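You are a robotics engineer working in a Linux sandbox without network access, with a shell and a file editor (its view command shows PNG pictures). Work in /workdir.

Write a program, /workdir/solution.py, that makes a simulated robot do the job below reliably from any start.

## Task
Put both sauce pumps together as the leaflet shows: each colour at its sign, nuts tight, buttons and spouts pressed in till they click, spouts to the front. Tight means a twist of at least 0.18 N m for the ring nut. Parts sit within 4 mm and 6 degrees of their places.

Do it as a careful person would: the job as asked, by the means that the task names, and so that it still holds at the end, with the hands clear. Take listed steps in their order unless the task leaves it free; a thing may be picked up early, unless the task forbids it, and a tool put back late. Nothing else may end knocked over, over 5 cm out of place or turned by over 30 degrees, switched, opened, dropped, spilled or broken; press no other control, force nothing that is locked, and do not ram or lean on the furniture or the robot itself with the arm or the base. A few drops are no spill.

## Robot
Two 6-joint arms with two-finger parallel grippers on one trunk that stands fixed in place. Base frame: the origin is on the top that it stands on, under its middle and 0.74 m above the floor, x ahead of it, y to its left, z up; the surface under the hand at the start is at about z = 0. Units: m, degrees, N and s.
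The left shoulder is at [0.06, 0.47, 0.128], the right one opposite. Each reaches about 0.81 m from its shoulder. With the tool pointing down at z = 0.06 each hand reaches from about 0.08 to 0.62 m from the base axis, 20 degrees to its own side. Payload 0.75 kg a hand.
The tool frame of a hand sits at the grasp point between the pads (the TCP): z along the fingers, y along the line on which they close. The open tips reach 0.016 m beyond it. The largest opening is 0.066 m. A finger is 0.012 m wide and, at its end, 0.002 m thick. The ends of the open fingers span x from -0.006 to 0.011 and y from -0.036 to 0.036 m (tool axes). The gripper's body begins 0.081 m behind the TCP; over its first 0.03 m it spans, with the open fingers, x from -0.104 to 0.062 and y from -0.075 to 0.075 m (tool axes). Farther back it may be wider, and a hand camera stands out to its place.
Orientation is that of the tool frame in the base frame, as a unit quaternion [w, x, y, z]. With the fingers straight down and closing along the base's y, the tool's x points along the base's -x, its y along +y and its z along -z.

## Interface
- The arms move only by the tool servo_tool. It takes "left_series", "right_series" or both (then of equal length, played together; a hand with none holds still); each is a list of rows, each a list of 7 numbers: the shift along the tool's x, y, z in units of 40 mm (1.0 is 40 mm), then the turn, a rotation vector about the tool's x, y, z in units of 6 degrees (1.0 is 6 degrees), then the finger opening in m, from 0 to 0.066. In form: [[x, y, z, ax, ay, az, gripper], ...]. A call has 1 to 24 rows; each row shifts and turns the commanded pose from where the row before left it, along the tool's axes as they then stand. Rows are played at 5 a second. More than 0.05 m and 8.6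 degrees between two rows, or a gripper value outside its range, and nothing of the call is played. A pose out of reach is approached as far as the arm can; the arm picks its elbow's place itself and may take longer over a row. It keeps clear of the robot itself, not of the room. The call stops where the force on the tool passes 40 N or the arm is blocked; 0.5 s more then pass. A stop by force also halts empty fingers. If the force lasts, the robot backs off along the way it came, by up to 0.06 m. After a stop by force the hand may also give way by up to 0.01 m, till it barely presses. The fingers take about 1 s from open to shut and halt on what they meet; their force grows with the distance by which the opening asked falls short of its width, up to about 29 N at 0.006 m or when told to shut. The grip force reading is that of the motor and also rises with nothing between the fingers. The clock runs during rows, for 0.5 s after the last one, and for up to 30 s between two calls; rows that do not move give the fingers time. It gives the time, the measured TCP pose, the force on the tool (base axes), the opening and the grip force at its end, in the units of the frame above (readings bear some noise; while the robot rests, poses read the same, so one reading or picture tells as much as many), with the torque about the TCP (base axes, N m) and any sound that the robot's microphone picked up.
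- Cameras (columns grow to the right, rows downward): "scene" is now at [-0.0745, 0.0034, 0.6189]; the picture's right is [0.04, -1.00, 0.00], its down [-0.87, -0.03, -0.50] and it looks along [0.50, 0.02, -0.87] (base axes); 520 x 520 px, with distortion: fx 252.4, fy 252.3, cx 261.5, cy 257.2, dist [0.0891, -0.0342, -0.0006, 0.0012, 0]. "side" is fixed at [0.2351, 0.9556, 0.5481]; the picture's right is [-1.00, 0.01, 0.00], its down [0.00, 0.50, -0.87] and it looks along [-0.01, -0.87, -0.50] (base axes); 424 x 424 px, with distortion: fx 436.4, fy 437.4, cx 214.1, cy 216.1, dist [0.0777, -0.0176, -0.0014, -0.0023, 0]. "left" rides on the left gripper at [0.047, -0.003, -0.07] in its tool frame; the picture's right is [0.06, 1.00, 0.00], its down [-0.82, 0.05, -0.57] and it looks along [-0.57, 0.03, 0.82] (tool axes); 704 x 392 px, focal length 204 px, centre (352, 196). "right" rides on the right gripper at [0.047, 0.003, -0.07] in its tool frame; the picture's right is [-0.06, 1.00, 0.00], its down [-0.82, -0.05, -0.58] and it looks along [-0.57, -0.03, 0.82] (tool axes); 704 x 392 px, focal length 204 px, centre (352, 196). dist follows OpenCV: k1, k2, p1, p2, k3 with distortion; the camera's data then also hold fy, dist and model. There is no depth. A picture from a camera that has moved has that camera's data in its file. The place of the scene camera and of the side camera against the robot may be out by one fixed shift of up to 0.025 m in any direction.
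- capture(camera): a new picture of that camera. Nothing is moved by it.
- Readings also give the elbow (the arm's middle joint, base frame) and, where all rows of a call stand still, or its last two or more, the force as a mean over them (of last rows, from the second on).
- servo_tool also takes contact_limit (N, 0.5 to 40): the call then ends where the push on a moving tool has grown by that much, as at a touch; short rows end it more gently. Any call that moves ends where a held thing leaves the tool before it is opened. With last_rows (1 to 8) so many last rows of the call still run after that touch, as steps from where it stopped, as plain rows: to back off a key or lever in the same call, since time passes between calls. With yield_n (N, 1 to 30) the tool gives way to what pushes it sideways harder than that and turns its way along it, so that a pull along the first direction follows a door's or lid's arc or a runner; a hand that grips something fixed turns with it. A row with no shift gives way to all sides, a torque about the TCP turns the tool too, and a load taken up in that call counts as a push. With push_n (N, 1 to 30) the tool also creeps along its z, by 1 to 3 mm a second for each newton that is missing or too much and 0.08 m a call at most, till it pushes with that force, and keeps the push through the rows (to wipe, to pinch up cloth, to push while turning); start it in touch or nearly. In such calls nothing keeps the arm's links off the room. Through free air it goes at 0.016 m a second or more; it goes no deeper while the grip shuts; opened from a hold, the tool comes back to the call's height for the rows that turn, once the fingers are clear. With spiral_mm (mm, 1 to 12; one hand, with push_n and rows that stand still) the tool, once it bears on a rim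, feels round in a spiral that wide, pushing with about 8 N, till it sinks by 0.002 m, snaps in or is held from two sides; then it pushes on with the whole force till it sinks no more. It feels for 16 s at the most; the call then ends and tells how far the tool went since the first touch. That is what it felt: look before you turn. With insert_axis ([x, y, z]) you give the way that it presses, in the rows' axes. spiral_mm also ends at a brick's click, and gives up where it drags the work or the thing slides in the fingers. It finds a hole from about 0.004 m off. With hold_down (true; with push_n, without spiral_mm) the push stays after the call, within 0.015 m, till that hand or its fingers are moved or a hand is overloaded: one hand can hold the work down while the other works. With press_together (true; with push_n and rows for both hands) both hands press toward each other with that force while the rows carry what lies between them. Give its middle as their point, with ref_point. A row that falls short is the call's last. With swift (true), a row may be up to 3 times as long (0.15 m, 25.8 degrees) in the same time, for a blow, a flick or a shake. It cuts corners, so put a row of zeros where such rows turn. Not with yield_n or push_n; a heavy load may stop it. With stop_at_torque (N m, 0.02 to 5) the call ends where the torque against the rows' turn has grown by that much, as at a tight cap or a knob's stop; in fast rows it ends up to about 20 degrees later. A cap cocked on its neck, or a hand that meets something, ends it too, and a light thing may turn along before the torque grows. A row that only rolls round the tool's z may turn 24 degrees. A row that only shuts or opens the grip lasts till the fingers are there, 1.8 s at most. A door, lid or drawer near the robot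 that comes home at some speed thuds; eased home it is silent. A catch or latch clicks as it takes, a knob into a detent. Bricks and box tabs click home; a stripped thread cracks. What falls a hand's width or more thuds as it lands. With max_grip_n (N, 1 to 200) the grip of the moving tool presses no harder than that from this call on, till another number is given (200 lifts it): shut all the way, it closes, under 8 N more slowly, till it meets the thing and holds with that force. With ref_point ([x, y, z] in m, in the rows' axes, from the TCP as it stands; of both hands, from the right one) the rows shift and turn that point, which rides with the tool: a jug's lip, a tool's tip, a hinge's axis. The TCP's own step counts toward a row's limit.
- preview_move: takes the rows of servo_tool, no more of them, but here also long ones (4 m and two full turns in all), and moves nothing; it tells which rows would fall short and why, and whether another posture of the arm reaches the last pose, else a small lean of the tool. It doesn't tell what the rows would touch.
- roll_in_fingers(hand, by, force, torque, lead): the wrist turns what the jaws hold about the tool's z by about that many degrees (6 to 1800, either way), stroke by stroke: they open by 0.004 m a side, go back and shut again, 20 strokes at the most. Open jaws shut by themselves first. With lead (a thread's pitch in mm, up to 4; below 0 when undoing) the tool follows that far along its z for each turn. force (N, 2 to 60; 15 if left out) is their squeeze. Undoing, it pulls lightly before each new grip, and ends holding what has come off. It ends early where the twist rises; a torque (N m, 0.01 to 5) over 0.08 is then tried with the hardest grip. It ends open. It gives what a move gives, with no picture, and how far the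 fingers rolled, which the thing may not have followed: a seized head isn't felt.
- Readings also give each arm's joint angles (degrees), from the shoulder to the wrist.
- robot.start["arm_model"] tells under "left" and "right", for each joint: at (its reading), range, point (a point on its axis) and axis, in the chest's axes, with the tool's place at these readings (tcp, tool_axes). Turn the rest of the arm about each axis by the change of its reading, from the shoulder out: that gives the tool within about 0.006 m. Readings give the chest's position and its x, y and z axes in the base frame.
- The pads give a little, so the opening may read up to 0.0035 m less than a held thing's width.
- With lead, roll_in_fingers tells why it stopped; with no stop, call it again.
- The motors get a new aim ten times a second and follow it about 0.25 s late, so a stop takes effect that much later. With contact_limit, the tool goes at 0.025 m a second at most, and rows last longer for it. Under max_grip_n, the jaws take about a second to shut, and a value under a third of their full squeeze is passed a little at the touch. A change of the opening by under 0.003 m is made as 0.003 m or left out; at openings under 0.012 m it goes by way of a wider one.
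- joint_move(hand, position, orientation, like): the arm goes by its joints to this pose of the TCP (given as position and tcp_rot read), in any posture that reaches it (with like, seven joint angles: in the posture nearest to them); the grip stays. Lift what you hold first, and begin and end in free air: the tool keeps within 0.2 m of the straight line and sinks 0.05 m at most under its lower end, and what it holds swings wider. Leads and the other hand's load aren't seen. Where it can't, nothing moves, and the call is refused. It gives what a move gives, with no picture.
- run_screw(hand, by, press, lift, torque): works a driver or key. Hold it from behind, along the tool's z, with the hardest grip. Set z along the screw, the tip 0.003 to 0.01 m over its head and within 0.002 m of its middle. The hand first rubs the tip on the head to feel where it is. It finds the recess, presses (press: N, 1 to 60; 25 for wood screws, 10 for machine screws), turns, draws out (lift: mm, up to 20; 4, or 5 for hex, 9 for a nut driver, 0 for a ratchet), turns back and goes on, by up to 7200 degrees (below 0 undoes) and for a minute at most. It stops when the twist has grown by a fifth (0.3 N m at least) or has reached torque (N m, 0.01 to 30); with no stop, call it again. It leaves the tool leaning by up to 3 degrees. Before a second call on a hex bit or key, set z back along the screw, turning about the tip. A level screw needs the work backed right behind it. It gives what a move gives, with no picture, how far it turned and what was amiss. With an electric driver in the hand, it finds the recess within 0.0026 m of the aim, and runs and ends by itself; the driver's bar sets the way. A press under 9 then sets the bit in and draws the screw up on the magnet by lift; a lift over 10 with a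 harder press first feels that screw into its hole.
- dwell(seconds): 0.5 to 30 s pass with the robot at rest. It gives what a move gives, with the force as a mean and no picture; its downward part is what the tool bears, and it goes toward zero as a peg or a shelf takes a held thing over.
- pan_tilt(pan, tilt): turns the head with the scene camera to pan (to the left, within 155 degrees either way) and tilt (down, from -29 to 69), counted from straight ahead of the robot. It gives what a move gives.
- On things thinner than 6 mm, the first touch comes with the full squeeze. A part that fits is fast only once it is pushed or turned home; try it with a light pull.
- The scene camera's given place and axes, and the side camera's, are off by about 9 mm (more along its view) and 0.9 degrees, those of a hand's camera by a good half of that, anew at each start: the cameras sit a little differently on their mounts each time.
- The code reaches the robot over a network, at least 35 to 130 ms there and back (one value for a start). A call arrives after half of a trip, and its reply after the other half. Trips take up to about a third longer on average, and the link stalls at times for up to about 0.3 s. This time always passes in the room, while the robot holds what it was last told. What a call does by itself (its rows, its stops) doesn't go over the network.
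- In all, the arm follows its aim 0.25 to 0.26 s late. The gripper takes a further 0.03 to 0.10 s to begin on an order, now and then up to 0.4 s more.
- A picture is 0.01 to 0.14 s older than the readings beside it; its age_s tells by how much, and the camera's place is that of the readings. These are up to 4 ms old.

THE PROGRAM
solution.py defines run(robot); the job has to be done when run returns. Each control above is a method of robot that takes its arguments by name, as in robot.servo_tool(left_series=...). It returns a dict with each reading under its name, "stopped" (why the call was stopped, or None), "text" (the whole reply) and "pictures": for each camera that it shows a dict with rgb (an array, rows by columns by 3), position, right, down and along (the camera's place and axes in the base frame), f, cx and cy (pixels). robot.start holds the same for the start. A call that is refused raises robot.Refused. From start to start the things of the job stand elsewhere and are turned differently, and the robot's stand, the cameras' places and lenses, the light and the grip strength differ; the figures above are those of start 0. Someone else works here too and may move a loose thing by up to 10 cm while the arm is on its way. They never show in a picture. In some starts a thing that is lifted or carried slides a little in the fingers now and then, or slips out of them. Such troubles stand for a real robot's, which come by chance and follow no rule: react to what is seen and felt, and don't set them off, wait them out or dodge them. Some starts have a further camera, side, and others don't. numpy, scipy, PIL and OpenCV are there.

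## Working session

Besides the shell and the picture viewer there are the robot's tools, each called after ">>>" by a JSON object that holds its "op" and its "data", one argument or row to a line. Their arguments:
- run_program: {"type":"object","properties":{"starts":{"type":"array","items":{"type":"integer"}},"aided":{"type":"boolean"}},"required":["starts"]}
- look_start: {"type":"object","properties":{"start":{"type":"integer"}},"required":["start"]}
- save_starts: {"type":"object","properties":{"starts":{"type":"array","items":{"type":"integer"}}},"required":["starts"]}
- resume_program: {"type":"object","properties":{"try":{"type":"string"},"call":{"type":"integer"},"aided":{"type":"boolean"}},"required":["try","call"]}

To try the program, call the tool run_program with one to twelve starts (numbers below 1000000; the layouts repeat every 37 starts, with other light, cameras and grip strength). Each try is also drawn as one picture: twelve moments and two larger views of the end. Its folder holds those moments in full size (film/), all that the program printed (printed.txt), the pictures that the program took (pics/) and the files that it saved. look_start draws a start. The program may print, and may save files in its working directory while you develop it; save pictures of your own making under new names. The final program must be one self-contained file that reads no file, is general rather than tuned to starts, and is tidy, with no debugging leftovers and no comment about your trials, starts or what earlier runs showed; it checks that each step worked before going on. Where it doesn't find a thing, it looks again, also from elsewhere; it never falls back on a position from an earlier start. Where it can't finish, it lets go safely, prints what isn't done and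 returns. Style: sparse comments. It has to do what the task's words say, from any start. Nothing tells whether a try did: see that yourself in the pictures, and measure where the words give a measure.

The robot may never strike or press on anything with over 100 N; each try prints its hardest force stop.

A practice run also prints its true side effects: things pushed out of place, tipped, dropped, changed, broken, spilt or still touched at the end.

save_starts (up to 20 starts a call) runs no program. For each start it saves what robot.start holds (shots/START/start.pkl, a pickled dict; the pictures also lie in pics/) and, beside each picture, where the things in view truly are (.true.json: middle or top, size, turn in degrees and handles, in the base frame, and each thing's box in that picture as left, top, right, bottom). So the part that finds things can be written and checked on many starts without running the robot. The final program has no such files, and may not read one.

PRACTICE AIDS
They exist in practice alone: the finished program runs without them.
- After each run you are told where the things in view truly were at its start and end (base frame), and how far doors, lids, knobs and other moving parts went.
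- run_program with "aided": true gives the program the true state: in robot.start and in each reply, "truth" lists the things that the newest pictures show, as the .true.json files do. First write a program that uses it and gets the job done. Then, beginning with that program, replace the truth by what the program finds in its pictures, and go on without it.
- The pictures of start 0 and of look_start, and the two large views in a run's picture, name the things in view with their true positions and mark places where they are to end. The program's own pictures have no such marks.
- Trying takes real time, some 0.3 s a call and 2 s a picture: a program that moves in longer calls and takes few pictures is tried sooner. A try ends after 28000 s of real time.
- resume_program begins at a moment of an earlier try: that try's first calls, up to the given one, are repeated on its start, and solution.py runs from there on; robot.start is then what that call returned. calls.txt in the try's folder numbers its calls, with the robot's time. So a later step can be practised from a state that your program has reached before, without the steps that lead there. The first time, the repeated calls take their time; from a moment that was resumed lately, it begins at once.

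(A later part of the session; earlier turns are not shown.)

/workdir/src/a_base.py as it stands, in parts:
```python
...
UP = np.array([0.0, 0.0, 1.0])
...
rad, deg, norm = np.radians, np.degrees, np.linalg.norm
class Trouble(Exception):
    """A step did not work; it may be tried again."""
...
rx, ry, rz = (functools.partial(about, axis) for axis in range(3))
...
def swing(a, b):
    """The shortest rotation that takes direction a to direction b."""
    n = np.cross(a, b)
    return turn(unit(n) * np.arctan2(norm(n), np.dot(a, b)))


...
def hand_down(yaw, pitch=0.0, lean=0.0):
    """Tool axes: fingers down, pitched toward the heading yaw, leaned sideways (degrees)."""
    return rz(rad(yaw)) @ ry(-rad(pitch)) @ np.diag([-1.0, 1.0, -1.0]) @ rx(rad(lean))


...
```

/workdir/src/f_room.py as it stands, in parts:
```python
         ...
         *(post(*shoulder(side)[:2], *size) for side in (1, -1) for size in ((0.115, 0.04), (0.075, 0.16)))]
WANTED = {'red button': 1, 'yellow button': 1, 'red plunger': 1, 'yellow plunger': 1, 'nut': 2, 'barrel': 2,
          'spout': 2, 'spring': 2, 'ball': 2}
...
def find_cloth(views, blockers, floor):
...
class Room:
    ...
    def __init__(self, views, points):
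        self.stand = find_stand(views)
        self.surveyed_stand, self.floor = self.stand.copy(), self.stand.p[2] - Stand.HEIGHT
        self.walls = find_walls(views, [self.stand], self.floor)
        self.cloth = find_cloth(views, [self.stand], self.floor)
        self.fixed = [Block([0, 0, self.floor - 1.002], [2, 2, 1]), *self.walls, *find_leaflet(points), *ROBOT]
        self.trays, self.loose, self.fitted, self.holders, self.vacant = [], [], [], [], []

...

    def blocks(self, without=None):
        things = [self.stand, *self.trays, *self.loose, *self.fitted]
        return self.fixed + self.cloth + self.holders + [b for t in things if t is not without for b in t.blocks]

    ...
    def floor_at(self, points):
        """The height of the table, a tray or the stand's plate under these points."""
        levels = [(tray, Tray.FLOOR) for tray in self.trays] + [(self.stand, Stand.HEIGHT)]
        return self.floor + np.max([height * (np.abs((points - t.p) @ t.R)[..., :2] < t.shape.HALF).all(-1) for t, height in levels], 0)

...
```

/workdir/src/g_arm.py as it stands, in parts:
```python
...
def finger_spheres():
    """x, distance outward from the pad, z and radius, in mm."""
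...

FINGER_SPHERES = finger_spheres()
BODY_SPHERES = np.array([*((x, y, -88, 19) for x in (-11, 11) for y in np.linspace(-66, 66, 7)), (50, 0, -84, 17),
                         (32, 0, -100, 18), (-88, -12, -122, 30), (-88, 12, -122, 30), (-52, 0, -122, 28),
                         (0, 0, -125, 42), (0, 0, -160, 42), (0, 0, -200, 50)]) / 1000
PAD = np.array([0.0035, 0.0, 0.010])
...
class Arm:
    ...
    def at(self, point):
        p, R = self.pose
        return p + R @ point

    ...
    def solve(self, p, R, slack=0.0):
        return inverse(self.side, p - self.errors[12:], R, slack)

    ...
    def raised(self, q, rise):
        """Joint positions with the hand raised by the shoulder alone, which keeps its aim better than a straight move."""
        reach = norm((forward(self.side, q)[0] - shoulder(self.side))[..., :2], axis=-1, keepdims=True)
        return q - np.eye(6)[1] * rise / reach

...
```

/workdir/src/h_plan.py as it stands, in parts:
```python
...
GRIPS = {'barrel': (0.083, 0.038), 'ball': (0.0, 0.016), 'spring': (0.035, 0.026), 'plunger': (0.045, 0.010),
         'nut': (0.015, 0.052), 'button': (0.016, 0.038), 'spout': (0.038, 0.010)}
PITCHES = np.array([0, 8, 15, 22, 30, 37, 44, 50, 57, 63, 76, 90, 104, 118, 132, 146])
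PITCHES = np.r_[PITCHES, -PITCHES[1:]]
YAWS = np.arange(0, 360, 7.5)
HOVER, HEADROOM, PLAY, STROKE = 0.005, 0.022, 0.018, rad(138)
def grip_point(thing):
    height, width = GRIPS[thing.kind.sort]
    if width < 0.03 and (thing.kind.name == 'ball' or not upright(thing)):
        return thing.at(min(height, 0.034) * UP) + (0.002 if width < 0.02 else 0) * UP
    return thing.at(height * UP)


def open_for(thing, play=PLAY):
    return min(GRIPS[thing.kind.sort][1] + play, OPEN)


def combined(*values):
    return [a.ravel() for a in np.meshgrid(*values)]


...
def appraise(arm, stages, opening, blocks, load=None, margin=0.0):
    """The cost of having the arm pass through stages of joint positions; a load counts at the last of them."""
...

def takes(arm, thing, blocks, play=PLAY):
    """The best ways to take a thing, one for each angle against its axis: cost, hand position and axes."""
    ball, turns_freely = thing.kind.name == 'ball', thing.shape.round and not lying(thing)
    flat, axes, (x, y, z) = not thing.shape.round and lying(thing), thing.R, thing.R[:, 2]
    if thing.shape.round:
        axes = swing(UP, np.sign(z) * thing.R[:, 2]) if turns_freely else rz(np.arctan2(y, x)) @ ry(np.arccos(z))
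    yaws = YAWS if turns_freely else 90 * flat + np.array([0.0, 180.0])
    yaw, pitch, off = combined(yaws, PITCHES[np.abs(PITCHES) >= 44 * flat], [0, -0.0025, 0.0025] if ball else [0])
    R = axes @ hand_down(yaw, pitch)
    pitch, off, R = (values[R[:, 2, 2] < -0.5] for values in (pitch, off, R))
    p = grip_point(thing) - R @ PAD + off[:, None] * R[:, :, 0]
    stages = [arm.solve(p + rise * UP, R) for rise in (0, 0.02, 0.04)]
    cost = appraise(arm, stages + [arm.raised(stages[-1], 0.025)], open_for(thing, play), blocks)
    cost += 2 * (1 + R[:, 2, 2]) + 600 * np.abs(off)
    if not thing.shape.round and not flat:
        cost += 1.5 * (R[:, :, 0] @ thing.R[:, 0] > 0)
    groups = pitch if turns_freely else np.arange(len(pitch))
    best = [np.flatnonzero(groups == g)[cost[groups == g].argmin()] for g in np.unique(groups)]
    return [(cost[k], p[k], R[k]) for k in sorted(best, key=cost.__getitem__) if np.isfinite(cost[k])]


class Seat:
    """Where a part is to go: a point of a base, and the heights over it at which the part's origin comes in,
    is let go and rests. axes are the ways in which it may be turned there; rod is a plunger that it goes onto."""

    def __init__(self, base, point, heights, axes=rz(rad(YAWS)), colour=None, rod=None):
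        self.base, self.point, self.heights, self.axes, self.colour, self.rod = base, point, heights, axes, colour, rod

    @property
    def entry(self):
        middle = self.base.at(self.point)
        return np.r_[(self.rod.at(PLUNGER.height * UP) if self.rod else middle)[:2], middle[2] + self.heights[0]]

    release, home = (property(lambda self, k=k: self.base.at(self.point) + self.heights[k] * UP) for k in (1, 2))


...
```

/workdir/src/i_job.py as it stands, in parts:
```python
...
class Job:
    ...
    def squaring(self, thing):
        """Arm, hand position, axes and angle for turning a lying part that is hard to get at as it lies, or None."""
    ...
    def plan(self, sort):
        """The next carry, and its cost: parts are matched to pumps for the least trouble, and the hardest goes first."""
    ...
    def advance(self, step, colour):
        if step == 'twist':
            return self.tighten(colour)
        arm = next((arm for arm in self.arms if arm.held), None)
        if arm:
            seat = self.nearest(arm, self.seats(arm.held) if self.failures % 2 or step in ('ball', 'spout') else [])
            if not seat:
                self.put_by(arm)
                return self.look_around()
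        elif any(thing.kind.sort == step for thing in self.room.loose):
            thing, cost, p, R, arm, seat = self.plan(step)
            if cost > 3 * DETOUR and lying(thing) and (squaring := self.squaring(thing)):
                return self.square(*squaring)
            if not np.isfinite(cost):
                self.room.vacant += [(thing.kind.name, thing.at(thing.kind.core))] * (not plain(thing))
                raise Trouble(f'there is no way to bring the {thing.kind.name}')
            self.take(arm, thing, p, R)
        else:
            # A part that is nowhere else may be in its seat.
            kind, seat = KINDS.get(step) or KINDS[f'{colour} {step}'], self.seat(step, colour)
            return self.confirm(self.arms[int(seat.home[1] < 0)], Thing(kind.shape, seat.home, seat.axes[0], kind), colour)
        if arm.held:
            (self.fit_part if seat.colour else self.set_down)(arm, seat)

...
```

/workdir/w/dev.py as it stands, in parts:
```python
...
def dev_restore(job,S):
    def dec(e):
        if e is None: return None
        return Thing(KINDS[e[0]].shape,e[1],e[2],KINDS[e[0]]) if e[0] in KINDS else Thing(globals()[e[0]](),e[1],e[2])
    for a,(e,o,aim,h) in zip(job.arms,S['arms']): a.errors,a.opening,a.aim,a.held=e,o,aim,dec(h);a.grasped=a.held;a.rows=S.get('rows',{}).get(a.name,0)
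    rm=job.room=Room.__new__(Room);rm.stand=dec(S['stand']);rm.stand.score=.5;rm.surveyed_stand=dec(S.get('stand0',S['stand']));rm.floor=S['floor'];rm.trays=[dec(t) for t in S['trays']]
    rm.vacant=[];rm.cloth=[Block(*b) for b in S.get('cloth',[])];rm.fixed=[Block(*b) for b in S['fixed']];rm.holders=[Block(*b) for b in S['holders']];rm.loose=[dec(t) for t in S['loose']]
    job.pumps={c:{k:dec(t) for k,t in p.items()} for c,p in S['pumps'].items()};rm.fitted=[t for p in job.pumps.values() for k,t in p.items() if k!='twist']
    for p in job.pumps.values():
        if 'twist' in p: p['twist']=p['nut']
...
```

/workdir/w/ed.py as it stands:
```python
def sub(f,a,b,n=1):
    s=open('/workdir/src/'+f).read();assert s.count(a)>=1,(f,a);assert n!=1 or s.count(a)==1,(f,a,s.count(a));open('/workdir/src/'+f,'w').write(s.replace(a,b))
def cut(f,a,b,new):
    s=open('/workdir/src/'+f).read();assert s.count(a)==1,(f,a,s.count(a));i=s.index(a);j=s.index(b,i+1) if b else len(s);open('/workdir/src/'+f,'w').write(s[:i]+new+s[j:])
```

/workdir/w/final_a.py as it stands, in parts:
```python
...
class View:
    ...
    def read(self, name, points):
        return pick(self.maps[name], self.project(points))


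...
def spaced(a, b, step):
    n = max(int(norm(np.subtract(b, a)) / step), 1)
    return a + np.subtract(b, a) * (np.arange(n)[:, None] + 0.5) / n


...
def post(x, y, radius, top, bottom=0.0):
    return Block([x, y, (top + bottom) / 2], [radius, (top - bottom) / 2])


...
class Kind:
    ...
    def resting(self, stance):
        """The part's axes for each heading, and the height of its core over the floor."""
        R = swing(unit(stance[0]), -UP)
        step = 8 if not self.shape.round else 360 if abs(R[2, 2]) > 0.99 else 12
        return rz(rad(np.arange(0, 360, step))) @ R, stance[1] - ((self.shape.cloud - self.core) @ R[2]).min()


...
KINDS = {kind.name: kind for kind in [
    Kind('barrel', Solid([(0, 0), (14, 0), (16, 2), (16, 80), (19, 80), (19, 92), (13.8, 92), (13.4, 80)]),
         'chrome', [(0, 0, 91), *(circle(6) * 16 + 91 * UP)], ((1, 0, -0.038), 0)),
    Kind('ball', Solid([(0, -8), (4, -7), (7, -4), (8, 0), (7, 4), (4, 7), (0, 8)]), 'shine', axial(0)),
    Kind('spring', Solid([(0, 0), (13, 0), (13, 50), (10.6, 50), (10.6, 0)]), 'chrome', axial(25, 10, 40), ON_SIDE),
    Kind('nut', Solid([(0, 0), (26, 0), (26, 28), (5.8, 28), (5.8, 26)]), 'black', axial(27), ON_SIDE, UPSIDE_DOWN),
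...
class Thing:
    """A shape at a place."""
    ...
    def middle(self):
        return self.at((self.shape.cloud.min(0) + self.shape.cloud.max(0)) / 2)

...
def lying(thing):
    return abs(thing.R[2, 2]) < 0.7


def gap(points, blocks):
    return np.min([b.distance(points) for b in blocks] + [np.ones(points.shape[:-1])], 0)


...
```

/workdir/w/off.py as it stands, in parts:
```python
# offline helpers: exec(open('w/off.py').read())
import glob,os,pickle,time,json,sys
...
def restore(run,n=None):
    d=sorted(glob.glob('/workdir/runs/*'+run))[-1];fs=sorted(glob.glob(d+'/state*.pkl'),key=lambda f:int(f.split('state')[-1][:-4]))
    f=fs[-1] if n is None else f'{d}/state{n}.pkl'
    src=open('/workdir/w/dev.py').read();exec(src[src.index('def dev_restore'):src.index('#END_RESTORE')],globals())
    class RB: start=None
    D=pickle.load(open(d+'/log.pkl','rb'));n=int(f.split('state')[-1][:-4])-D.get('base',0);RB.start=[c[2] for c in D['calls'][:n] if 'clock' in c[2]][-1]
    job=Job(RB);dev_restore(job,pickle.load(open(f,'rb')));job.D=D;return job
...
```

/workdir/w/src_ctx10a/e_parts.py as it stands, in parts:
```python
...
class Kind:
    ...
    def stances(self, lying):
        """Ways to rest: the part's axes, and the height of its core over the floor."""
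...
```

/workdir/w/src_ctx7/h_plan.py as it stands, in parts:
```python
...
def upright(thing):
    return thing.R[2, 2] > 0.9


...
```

```bash
cd /workdir; export OMP_NUM_THREADS=1; python3 - <<'X'
exec(open('/workdir/w/ed.py').read())
cut('h_plan.py','def takes(','class Seat','''def takes(arm, thing, blocks, play=PLAY):
    """The best ways to take a thing, one for each angle against its axis: cost, hand position and axes."""
    sort, turns_freely = thing.kind.sort, thing.shape.round and not lying(thing)
    flat, axes, (x, y, z) = not thing.shape.round and lying(thing), thing.R, thing.R[:, 2]
    if thing.shape.round:
        axes = swing(UP, np.sign(z) * thing.R[:, 2]) if turns_freely else rz(np.arctan2(y, x)) @ ry(np.arccos(z))
    yaws = YAWS if turns_freely else 90 * flat + np.array([0.0, 180.0])
    offsets = OFFSETS.get(sort, [0]) if sort == 'ball' or lying(thing) else [0]
    yaw, pitch, off = combined(yaws, PITCHES[np.abs(PITCHES) >= 44 * flat], offsets)
    R = axes @ hand_down(yaw, pitch)
    yaw, pitch, off, R = (values[R[:, 2, 2] < -0.5] for values in (yaw, pitch, off, R))
    p = grip_point(thing) - R @ PAD + off[:, None] * (R[:, :, 0] if sort == 'ball' else thing.R[:, 2])
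    stages = [arm.solve(p + rise * UP, R) for rise in (0, 0.02, 0.04)]
    cost = appraise(arm, stages + [arm.raised(stages[-1], 0.025)], open_for(thing, play), blocks)
    cost += 2 * (1 + R[:, 2, 2]) + 1.5 * (off != 0)
    if not thing.shape.round and not flat:
        cost += 1.5 * (R[:, :, 0] @ thing.R[:, 0] > 0)
    if lying(thing) and play == PLAY:
        cost[fouled(thing, p, R)] = np.inf
    groups = pitch if turns_freely else pitch + 4 * yaw
    best = [np.flatnonzero(groups == g)[cost[groups == g].argmin()] for g in np.unique(groups)]
    return [(cost[k], p[k], R[k]) for k in sorted(best, key=cost.__getitem__) if np.isfinite(cost[k])]


def fouled(thing, p, R):
    """Whether the fingers, at each of these poses, would shut on a wider piece of the thing than they are meant to."""
    fingers = FINGER_SPHERES + [0, GRIPS[thing.kind.sort][1] / 2, 0, 0]
    return (gap(p[:, None] + fingers[:, :3] @ np.swapaxes(R, 1, 2), thing.blocks) - fingers[:, 3]).min(1) < -0.0007


''')
sub('h_plan.py',"PITCHES = np.array([","OFFSETS = {'ball': [0, -0.0025, 0.0025], 'plunger': [0, 0.012, -0.01], 'spring': [0, -0.018], 'spout': [0, 0.01]}\nPITCHES = np.array([")
X
cat > w/t54.py <<'X'
exec(open('w/off.py').read())
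for name,st in [('red plunger',0),('spring',0),('barrel',0),('nut',0),('red button',0),('red button',1),('spout',2)]:
    kind=KINDS[name];Rs,h=kind.resting(kind.stances[st]);R=Rs[0];t=Thing(kind.shape,np.array([.3,.3,h])-R@kind.core,R,kind)
    flat=not t.shape.round;x,y,z=R[:,2];axes=R if flat else rz(np.arctan2(y,x))@ry(np.arccos(z))
    for off in OFFSETS.get(kind.sort,[0]):
      for yaw in (0,180):
        P=PITCHES[np.abs(PITCHES)>=44*flat];Rr=axes@hand_down(90*flat+yaw,P);ok=Rr[:,2,2]<-.5;P,Rr=P[ok],Rr[ok]
        p=grip_point(t)-Rr@PAD+off*R[:,2];F=FINGER_SPHERES+[0,GRIPS[kind.sort][1]/2,0,0];F=np.vstack([F,F*[1,-1,1,1]])
        g=(gap(p[:,None]+F[:,:3]@np.swapaxes(Rr,1,2),t.blocks)-F[:,3]).min(1)
        print(name,off,yaw,' '.join('%d:%.1f'%(a,b*1000) for a,b in zip(P,g)))
X
python3 w/t54.py
```

```text
red plunger 0 0 44:-0.2 50:-0.2 57:-0.4 63:-0.4 76:-0.2 90:0.1 104:-0.2 118:-0.4 132:-0.9 146:-4.0
red plunger 0 180 -44:-0.2 -50:-0.3 -57:-0.4 -63:-0.4 -76:-0.2 -90:0.1 -104:-0.2 -118:-0.4 -132:-1.5 -146:-4.4
red plunger 0.012 0 44:-0.2 50:-0.2 57:-0.4 63:-0.4 76:-0.2 90:0.1 104:-0.2 118:-0.4 132:-0.2 146:-0.3
red plunger 0.012 180 -44:-0.2 -50:-0.3 -57:-0.4 -63:-0.4 -76:-0.2 -90:0.1 -104:-0.2 -118:-0.4 -132:-0.2 -146:-1.2
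red plunger -0.01 0 44:-0.2 50:-0.2 57:-0.4 63:-0.4 76:-0.2 90:0.1 104:-0.7 118:-2.0 132:-4.2 146:-5.8
red plunger -0.01 180 -44:-0.2 -50:-0.3 -57:-0.4 -63:-0.4 -76:-0.2 -90:0.1 -104:-1.0 -118:-2.2 -132:-4.4 -146:-5.9
spring 0 0 30:-0.3 37:-0.3 44:-0.4 50:-0.4 57:-0.3 63:-0.2 76:0.1 90:0.1 104:0.1 118:-0.2 132:-0.4 146:-0.3
spring 0 180 -30:-0.3 -37:-0.4 -44:-0.4 -50:-0.4 -57:-0.3 -63:-0.2 -76:0.1 -90:0.1 -104:0.1 -118:-0.2 -132:-0.4 -146:-0.3
spring -0.018 0 30:-0.3 37:-0.3 44:-0.4 50:-0.4 57:-0.3 63:-0.2 76:0.1 90:0.1 104:0.1 118:-0.2 132:-0.4 146:-0.3
spring -0.018 180 -30:-0.3 -37:-0.4 -44:-0.4 -50:-0.4 -57:-0.3 -63:-0.2 -76:0.1 -90:0.1 -104:0.1 -118:-0.2 -132:-0.4 -146:-0.3
barrel 0 0 30:0.1 37:0.1 44:0.1 50:-0.0 57:0.0 63:0.1 76:0.1 90:0.1 104:-0.1 118:-0.3 132:-0.4 146:-0.4
barrel 0 180 -30:0.1 -37:0.1 -44:-0.0 -50:-0.0 -57:0.1 -63:0.1 -76:0.1 -90:0.1 -104:-0.1 -118:-0.3 -132:-0.4 -146:-0.3
nut 0 0 30:-0.3 37:-0.4 44:-0.4 50:-0.4 57:-0.4 63:-0.3 76:-0.2 90:0.1 104:-0.1 118:-0.3 132:-0.4 146:-0.4
nut 0 180 -30:-0.3 -37:-0.4 -44:-0.4 -50:-0.4 -57:-0.3 -63:-0.3 -76:-0.1 -90:0.1 -104:-0.2 -118:-0.3 -132:-0.4 -146:-0.3
red button 0 0 8:-0.0 15:-0.1 22:-0.1 30:-0.2 37:-0.2 44:-0.1 50:-0.1 57:0.0 63:0.1 76:0.1 90:0.1 104:-0.1 118:-0.3
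red button 0 180 -8:-0.1 -15:-0.1 -22:-0.2 -30:-0.2 -37:-0.1 -44:-0.1 -50:-0.0 -57:0.1 -63:0.1 -76:0.1 -90:0.1 -104:-0.1 -118:-0.3
red button 0 0 30:-0.2 37:-0.2 44:-0.1 50:-0.1 57:0.0 63:0.1 76:0.1 90:0.1 104:-0.1 118:-0.3 132:-0.4 146:-0.4
red button 0 180 -30:-0.2 -37:-0.1 -44:-0.1 -50:-0.0 -57:0.1 -63:0.1 -76:0.1 -90:0.1 -104:-0.1 -118:-0.3 -132:-0.4 -146:-0.3
spout 0 0 44:-0.3 50:-0.3 57:-0.4 63:-0.4 76:-0.2 90:0.1 104:-0.2 118:-1.4 132:-2.5 146:-3.0
spout 0 180 -44:-0.2 -50:-0.3 -57:-0.4 -63:-0.4 -76:-0.2 -90:0.1 -104:-0.2 -118:-1.5 -132:-2.5 -146:-3.0
spout 0.01 0 44:-2.1 50:-0.6 57:-0.4 63:-0.4 76:-0.2 90:0.1 104:-0.2 118:-0.6 132:-0.5 146:-0.4
spout 0.01 180 -44:-1.5 -50:-0.3 -57:-0.4 -63:-0.4 -76:-0.2 -90:0.1 -104:-0.4 -118:-0.7 -132:-0.5 -146:-0.4
```

```bash
cd /workdir; export OMP_NUM_THREADS=1; python3 - <<'X'
exec(open('/workdir/w/ed.py').read())
cut('h_plan.py',"    fingers = FINGER_SPHERES + [0, GRIPS",'\n\nclass Seat','''    across = GRIPS[thing.kind.sort][1] / 2 + 0.0015
    edges = np.vstack([FINGER_EDGES + [0, y, 0] for y in (-across, across)])
    return gap(p[:, None] + edges @ np.swapaxes(R, 1, 2), thing.blocks).min(1) < 0
''')
sub('g_arm.py',"FINGER_SPHERES = finger_spheres()\n","FINGER_SPHERES = finger_spheres()\nFINGER_EDGES = np.vstack([spaced([-5, 0, 17], [-24, 0, -38], 4), spaced([12, 0, 17], [28, 0, -38], 4)]) / 1000\n")
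s=open('/workdir/w/t54.py').read()
s=s[:s.index("        p=grip_point")]+"        p=grip_point(t)-Rr@PAD+off*R[:,2];print(name,off,yaw,P[fouled(t,p,Rr)])\n"
open('/workdir/w/t54.py','w').write(s)
X
python3 w/t54.py | grep -v "\[\]"; cat > w/t55.py <<'X'
# plan for a part put by hand: run state name x y z(core) yaw
exec(open('w/off.py').read())
job=restore(sys.argv[1],int(sys.argv[2]));rm=job.room;name=sys.argv[3];kind=KINDS[name]
t=[t for t in rm.loose if t.kind is kind][0];Rs,h=kind.resting(kind.stances[0]);R=Rs[0];R=rz(rad(float(sys.argv[6]))-np.arctan2(R[1,2],R[0,2]))@R
t.R=R;t.p=np.array([float(sys.argv[4]),float(sys.argv[5]),0]);t.p[2]+=rm.floor_at(t.p)-t.at(t.shape.cloud)[:,2].min()
print(t.p,t.middle,'cloth',gap(t.at(t.shape.cloud),rm.cloth).min(),'stand',gap(t.at(t.shape.cloud),rm.stand.blocks).min())
t0=time.time();out=job.plan(kind.sort);print(out[1],time.time()-t0,job.squaring(t))
rm.cloth=[];out=job.plan(kind.sort);print('no cloth',out[1])
X
ls runs/041_start48/*.pkl; python3 w/t55.py 041_start48 208 "yellow plunger" .472 -.013 97
```

```text
red plunger 0 0 [118 132 146]
red plunger 0 180 [-118 -132 -146]
red plunger 0.012 0 [146]
red plunger 0.012 180 [-132 -146]
red plunger -0.01 0 [ 90 104 118 132 146]
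red plunger -0.01 180 [ -90 -104 -118 -132 -146]
spout 0 0 [ 44  50  57  63  76  90 104 118 132 146]
spout 0 180 [ -44  -50  -57  -63  -76  -90 -104 -118 -132 -146]
spout 0.01 0 [ 44  50  57  63  76 132 146]
spout 0.01 180 [ -44  -50  -57  -63 -132 -146]
runs/041_start48/log.pkl
runs/041_start48/state124.pkl
runs/041_start48/state141.pkl
runs/041_start48/state161.pkl
runs/041_start48/state184.pkl
runs/041_start48/state207.pkl
runs/041_start48/state74.pkl
runs/041_start48/state96.pklTraceback (most recent call last):
  File "/workdir/w/t55.py", line 3, in <module>
    job=restore(sys.argv[1],int(sys.argv[2]));rm=job.room;name=sys.argv[3];kind=KINDS[name]
  File "<string>", line 121, in restore
FileNotFoundError: [Errno 2] No such file or directory: '/workdir/runs/041_start48/state208.pkl'
```

```bash
cd /workdir; export OMP_NUM_THREADS=1; python3 - <<'X'
exec(open('/workdir/w/ed.py').read())
cut('h_plan.py',"    if width < 0.03 and (thing","\n\ndef open_for",'''    if upright(thing) and thing.kind.name != 'ball':
        return thing.at(height * UP)
    return thing.at((0.034 if thing.kind.sort == 'plunger' else height) * UP) + 0.002 * (width < 0.02) * UP
''')
sub('h_plan.py',"'spout': [0, 0.01]}","'spout': [0, 0.006]}")
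sub('h_plan.py',"'spring': [0, -0.018]","'spring': [0, -0.02]")
X
python3 w/t54.py | grep -v "\[\]"; python3 w/t55.py 041_start48 207 "yellow plunger" .472 -.013 97;  python3 w/t55.py 041_start104 $(ls runs/041_start104 | grep state | sed 's/state//;s/.pkl//' | sort -n | tail -1) "red plunger" .476 -.126 98
```

```text
red plunger 0 0 [118 132 146]
red plunger 0 180 [-118 -132 -146]
red plunger 0.012 0 [146]
red plunger 0.012 180 [-132 -146]
red plunger -0.01 0 [ 90 104 118 132 146]
red plunger -0.01 180 [ -90 -104 -118 -132 -146]
spout 0 0 [ 44  50 118 132 146]
spout 0 180 [ -44  -50 -104 -118 -132 -146]
spout 0.006 0 [ 44  50  57  63  76 132 146]
spout 0.006 180 [ -44  -50  -57  -63 -132 -146]
[ 0.47 -0.01  0.02] [0.47 0.02 0.01] cloth 0.002764982278408167 stand 0.12374701910083015
DETOUR? inf inf
STEP plunger yellow inf [0.1, inf]
inf 6.414018630981445 None
DETOUR? 10.5 2.4
STEP plunger yellow 2.4 [0.1, 10.5]
no cloth 2.3758865036956047
[ 0.48 -0.13  0.01] [ 0.47 -0.09  0.01] cloth 0.01746415159628988 stand 0.11177971499831234
DETOUR? inf inf
STEP plunger red inf [inf, 0.3]
inf 5.313399076461792 (<__main__.Arm object at 0x7fb84d8287d0>, <__main__.Thing object at 0x7fb84ea87240>, array([ 0.47, -0.11,  0.02]), array([[-0.14, -0.98,  0.15],
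       [-0.66,  0.21,  0.72],
       [-0.73,  0.  , -0.68]]), np.float64(-0.3490658503988659))
DETOUR? 10.6 2.9
STEP plunger red 2.9 [0.3, 10.6]
no cloth 2.9017370007230854
```

```bash
cd /workdir; export OMP_NUM_THREADS=1; python3 - <<'X'
exec(open('/workdir/w/ed.py').read())
sub('h_plan.py',"'spout': [0, 0.006]}","'spout': [0, -0.004, 0.005]}")
sub('f_room.py',"        self.cloth = find_cloth(","        self.cloth = self.cloth_core = find_cloth(")
sub('f_room.py',"return self.fixed + self.cloth + self.holders","return self.fixed + self.cloth_core + self.holders")
sub('f_room.py',"    def blocks(self, without=None):",'''    def allow_for_cloth(self):
        """The cloth is soft, so a hand may come nearer to it where there is no other way."""
        self.cloth_core = [post(*b.middle[:2], 0.7 * b.half[0], 1.3 * b.half[1]) for b in self.cloth_core]

    def blocks(self, without=None):''')
sub('i_job.py',"                raise Trouble(f'there is no way to bring","                self.room.allow_for_cloth()\n                raise Trouble(f'there is no way to bring")
X
sed -i 's/rm.vacant=\[\];rm.cloth=/rm.vacant=[];rm.cloth=rm.cloth_core=/' w/dev.py
sed -i 's/^rm.cloth=\[\];out.*/for k in range(3): rm.allow_for_cloth();out=job.plan(kind.sort);print(k,out[1],bool(job.squaring(t)))/' w/t55.py
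python3 w/t54.py | grep spout; python3 w/t55.py 041_start48 207 "yellow plunger" .472 -.013 97 | grep -v "STEP\|DETOUR"
```

```text
spout 0 0 [ 44  50 118 132 146]
spout 0 180 [ -44  -50 -104 -118 -132 -146]
spout -0.004 0 [ 44  50  57  63  76  90 104 118 132 146]
spout -0.004 180 [ -44  -50  -57  -63  -76  -90 -104 -118 -132 -146]
spout 0.005 0 [ 44  50  57  63 132 146]
spout 0.005 180 [ -44  -50  -57  -63 -132 -146]
[ 0.47 -0.01  0.02] [0.47 0.02 0.01] cloth 0.002764982278408167 stand 0.12374701910083015
inf 6.503241777420044 None
0 inf False
1 inf True
2 inf True
```

```bash
cd /workdir; export OMP_NUM_THREADS=1; python3 - <<'X'
exec(open('/workdir/w/ed.py').read())
sub('h_plan.py',"[1] / 2 + 0.0015","[1] / 2 + 0.003")
sub('g_arm.py',"spaced([-5, 0, 17], [-24, 0, -38], 4), spaced([12, 0, 17], [28, 0, -38], 4)","spaced([-4, 0, 17], [-23, 0, -38], 4), spaced([11, 0, 17], [27, 0, -38], 4)")
sub('h_plan.py',"'spout': [0, -0.004, 0.005]}","'spout': [0, 0.005]}")
X
python3 w/t54.py | grep -v "\[\]"; python3 w/t53.py 035_start30 348 60 "red plunger" spring spout | cut -c1-100
```

```text
red plunger 0 0 [132 146]
red plunger 0 180 [-132 -146]
red plunger 0.012 0 [146]
red plunger 0.012 180 [-146]
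red plunger -0.01 0 [104 118 132 146]
red plunger -0.01 180 [ -90 -104 -118 -132 -146]
spout 0 0 [ 44 132 146]
spout 0 180 [ -44 -118 -132 -146]
spout 0.005 0 [ 44  50  57 132 146]
spout 0.005 180 [ -44  -50 -132 -146]
red plunger [ 0.44 -0.08  0.01] gap stand 0.088 other 0.058 [ inf  inf 7.92 5.43 5.17 3.84 4.86]
red plunger [ 0.19 -0.16  0.01] gap stand 0.047 other 0.074 [ inf 4.24 1.63 5.63 1.39 4.43 6.57]
red plunger [0.25 0.09 0.01] gap stand 0.051 other 0.142 [  inf 15.65  1.89  5.73  1.76  4.66  4.93]
red plunger [ 0.3  -0.13  0.01] gap stand 0.033 other 0.075 [  inf   inf   inf  5.17  5.65  7.51 20.
red plunger [0.16 0.09 0.01] gap stand 0.062 other 0.208 [ inf  inf 4.69 3.49 1.53 3.2  4.07]
red plunger [ 0.19 -0.16  0.01] gap stand 0.041 other 0.079 [ inf 2.08 4.22 5.97 1.73 4.59 7.99]
red plunger [ 0.39 -0.02  0.01] gap stand 0.049 other 0.084 [  inf   inf 14.17 15.37 13.45  8.87 15.
red plunger [ 0.37 -0.03  0.01] gap stand 0.033 other 0.099 [  inf   inf   inf 13.49 11.59   inf   i
red plunger [ 0.31 -0.14  0.01] gap stand 0.044 other 0.067 [ inf  inf  inf 5.14 3.35 4.48 4.75]
red plunger [0.36 0.03 0.01] gap stand 0.031 other 0.112 [inf inf inf inf inf inf inf]
red plunger [0.26 0.08 0.01] gap stand 0.034 other 0.147 [  inf  1.71  1.86  6.62  2.21 11.02   inf]
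red plunger [ 0.36 -0.07  0.01] gap stand 0.010 other 0.124 [inf inf inf inf inf inf inf]
spring [0.38 0.24 0.02] gap stand 0.189 other 0.042 [ inf  inf 0.87 0.89 0.73 2.71 9.88]
spring [ 0.42 -0.02  0.01] gap stand 0.076 other 0.056 [inf inf inf inf inf inf inf]
spring [0.21 0.08 0.01] gap stand 0.045 other 0.179 [  inf   inf 24.62  2.11  2.11  3.62  5.08]
spring [ 0.28 -0.15  0.01] gap stand 0.055 other 0.045 [ inf  inf  inf  inf  inf 3.66 7.77]
spring [0.41 0.   0.01] gap stand 0.072 other 0.064 [  inf   inf   inf 10.77  8.69   inf   inf]
spout [ 0.29 -0.32  0.01] gap stand 0.220 other -0.002 [ inf 9.13  inf  inf  inf  inf  inf]
spout [0.22 0.09 0.01] gap stand 0.053 other 0.182 [inf inf inf inf inf inf inf]
spout [ 0.26 -0.15  0.01] gap stand 0.044 other 0.053 [inf inf inf inf inf inf inf]
spout [ 0.32 -0.14  0.01] gap stand 0.054 other 0.065 [inf inf inf inf inf inf inf]
spout [ 0.24 -0.15  0.01] gap stand 0.044 other 0.055 [inf inf inf inf inf inf inf]
spout [ 0.43 -0.05  0.01] gap stand 0.078 other 0.056 [  inf   inf   inf 15.74   inf   inf   inf]
spout [0.22 0.11 0.01] gap stand 0.074 other 0.158 [  inf 13.82   inf   inf   inf   inf   inf]
spout [0.2  0.09 0.01] gap stand 0.056 other 0.188 [inf inf inf inf inf inf inf]
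spout [0.41 0.   0.01] gap stand 0.068 other 0.068 [ inf 2.72  inf 8.01  inf  inf  inf]
spout [0.42 0.09 0.01] gap stand 0.100 other 0.075 [ inf  inf 5.14 3.54 3.49 2.9  4.66]
spout [ 0.43 -0.02  0.01] gap stand 0.090 other 0.042 [  inf   inf 11.63   inf   inf   inf   inf]
spout [ 0.44 -0.15  0.01] gap stand 0.111 other 0.048 [inf inf inf inf inf inf inf]
spout [0.43 0.1  0.01] gap stand 0.111 other 0.077 [ inf  inf 3.73 3.41 3.39 2.75 4.48]
spout [ 0.44 -0.04  0.01] gap stand 0.095 other 0.036 [inf inf inf inf inf inf inf]
```

```bash
cd /workdir; ls src w | head -150; wc -l src/*; cat w/final.py; cat w/build.sh
```

```text
src:
a_base.py
c_calib.py
e_parts.py
f_room.py
g_arm.py
h_plan.py
i_job.py

w:
a.png
b.png
b0.pkl
b1.pkl
ba.py
ba2.py
balls
build.sh
build2.sh
c.png
cover.py
d_arm_old.py
dev.py
e_1.py
e_2.py
e_3.py
e_4.py
e_5.py
e_6.py
e_7.py
e_8.py
e_ctl.py
e_geo.py
e_h.py
e_survey.py
ed.py
f.sh
final.py
final_a.py
fit1.py
kin.py
mont.py
o0.txt
o1.txt
o2.txt
off.py
ov.py
ov0.png
ov1.png
ov2.png
ov3.png
reg.txt
sh.sh
shc.py
src_ctx10a
src_ctx11a
src_ctx12a
src_ctx7
src_ctx9a
sum.sh
sv.py
t1.py
t10.py
t11.py
t12.py
t13.py
t14.py
t15.py
t16.py
t17.py
t18.py
t19.py
t2.py
t20.py
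t21.py
t22.py
t23.py
t24.py
t25.py
t26.py
t27.py
t28.py
t29.py
t3.py
t30.py
t31.py
t32.py
t33.py
t34.py
t35.py
t36.py
t37.py
t38.py
t39.py
t4.py
t40.py
t41.py
t42.py
t43.py
t44.py
t45.py
t46.py
t47.py
t48.py
t49.py
t5.py
t50.py
t51.py
t52.py
t53.py
t54.py
t55.py
t6.py
t7.py
t8.py
t9.py
t_ball.py
t_ball2.py
t_cal.py
t_find.py
t_hone.py
t_plan.py
t_plan2.py
t_room.py
t_slide.py
t_survey.py
t_track.py
tab.py
   112 src/a_base.py
   175 src/c_calib.py
   541 src/e_parts.py
   150 src/f_room.py
   308 src/g_arm.py
   172 src/h_plan.py
   652 src/i_job.py
  2110 total
# final.py [out]: src -> tidy single file
import re,glob,sys,ast
t=''.join(open(f).read() for f in sorted(glob.glob('/workdir/src/*.py')))
out=[]
for line in t.split('\n'):
    s=line.strip()
    if re.match(r'(dbg|show|dev_\w+)\(',s): continue
    line=re.split(r';(?:dbg|show|dev_\w+)\(',line)[0]
    line=line.replace('except Trouble as e:','except Trouble:')
    line=re.sub(r'^(\s+)miss = arm\.hone',r'\1arm.hone',line)
    out.append(line)
t='\n'.join(out).rstrip()+'\n'
assert not re.search(r'\b(dbg|show|dev_\w+)\(',t)
ast.parse(t)
open(sys.argv[1] if len(sys.argv)>1 else '/workdir/solution.py','w').write(t)
print(len(t.split('\n')),'lines',len(t),'bytes; longest',max(map(len,t.split('\n'))))
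#!/bin/bash
# build.sh exp.py [state.pkl] -> dev solution
cd /workdir; cat src/*.py w/dev.py $1 > solution.py
if [ -n "$2" ]; then python3 - "$2" >> solution.py <<'X'
import sys,base64
f=sys.argv[1];print("import base64\nSTATE=_pk.loads(base64.b64decode(%r))\nDEV['base']=%d"%(base64.b64encode(open(f,'rb').read()),int(f.split('state')[-1][:-4])))
X
else echo "STATE=None" >> solution.py; fi
cat >> solution.py <<'X'
def run(robot):
    try: main(robot)
    except Exception:
        dbg(_tb.format_exc());print('EXC',_tb.format_exc()[-50:])
    finally: dev_save()
X
python3 -m py_compile solution.py
```

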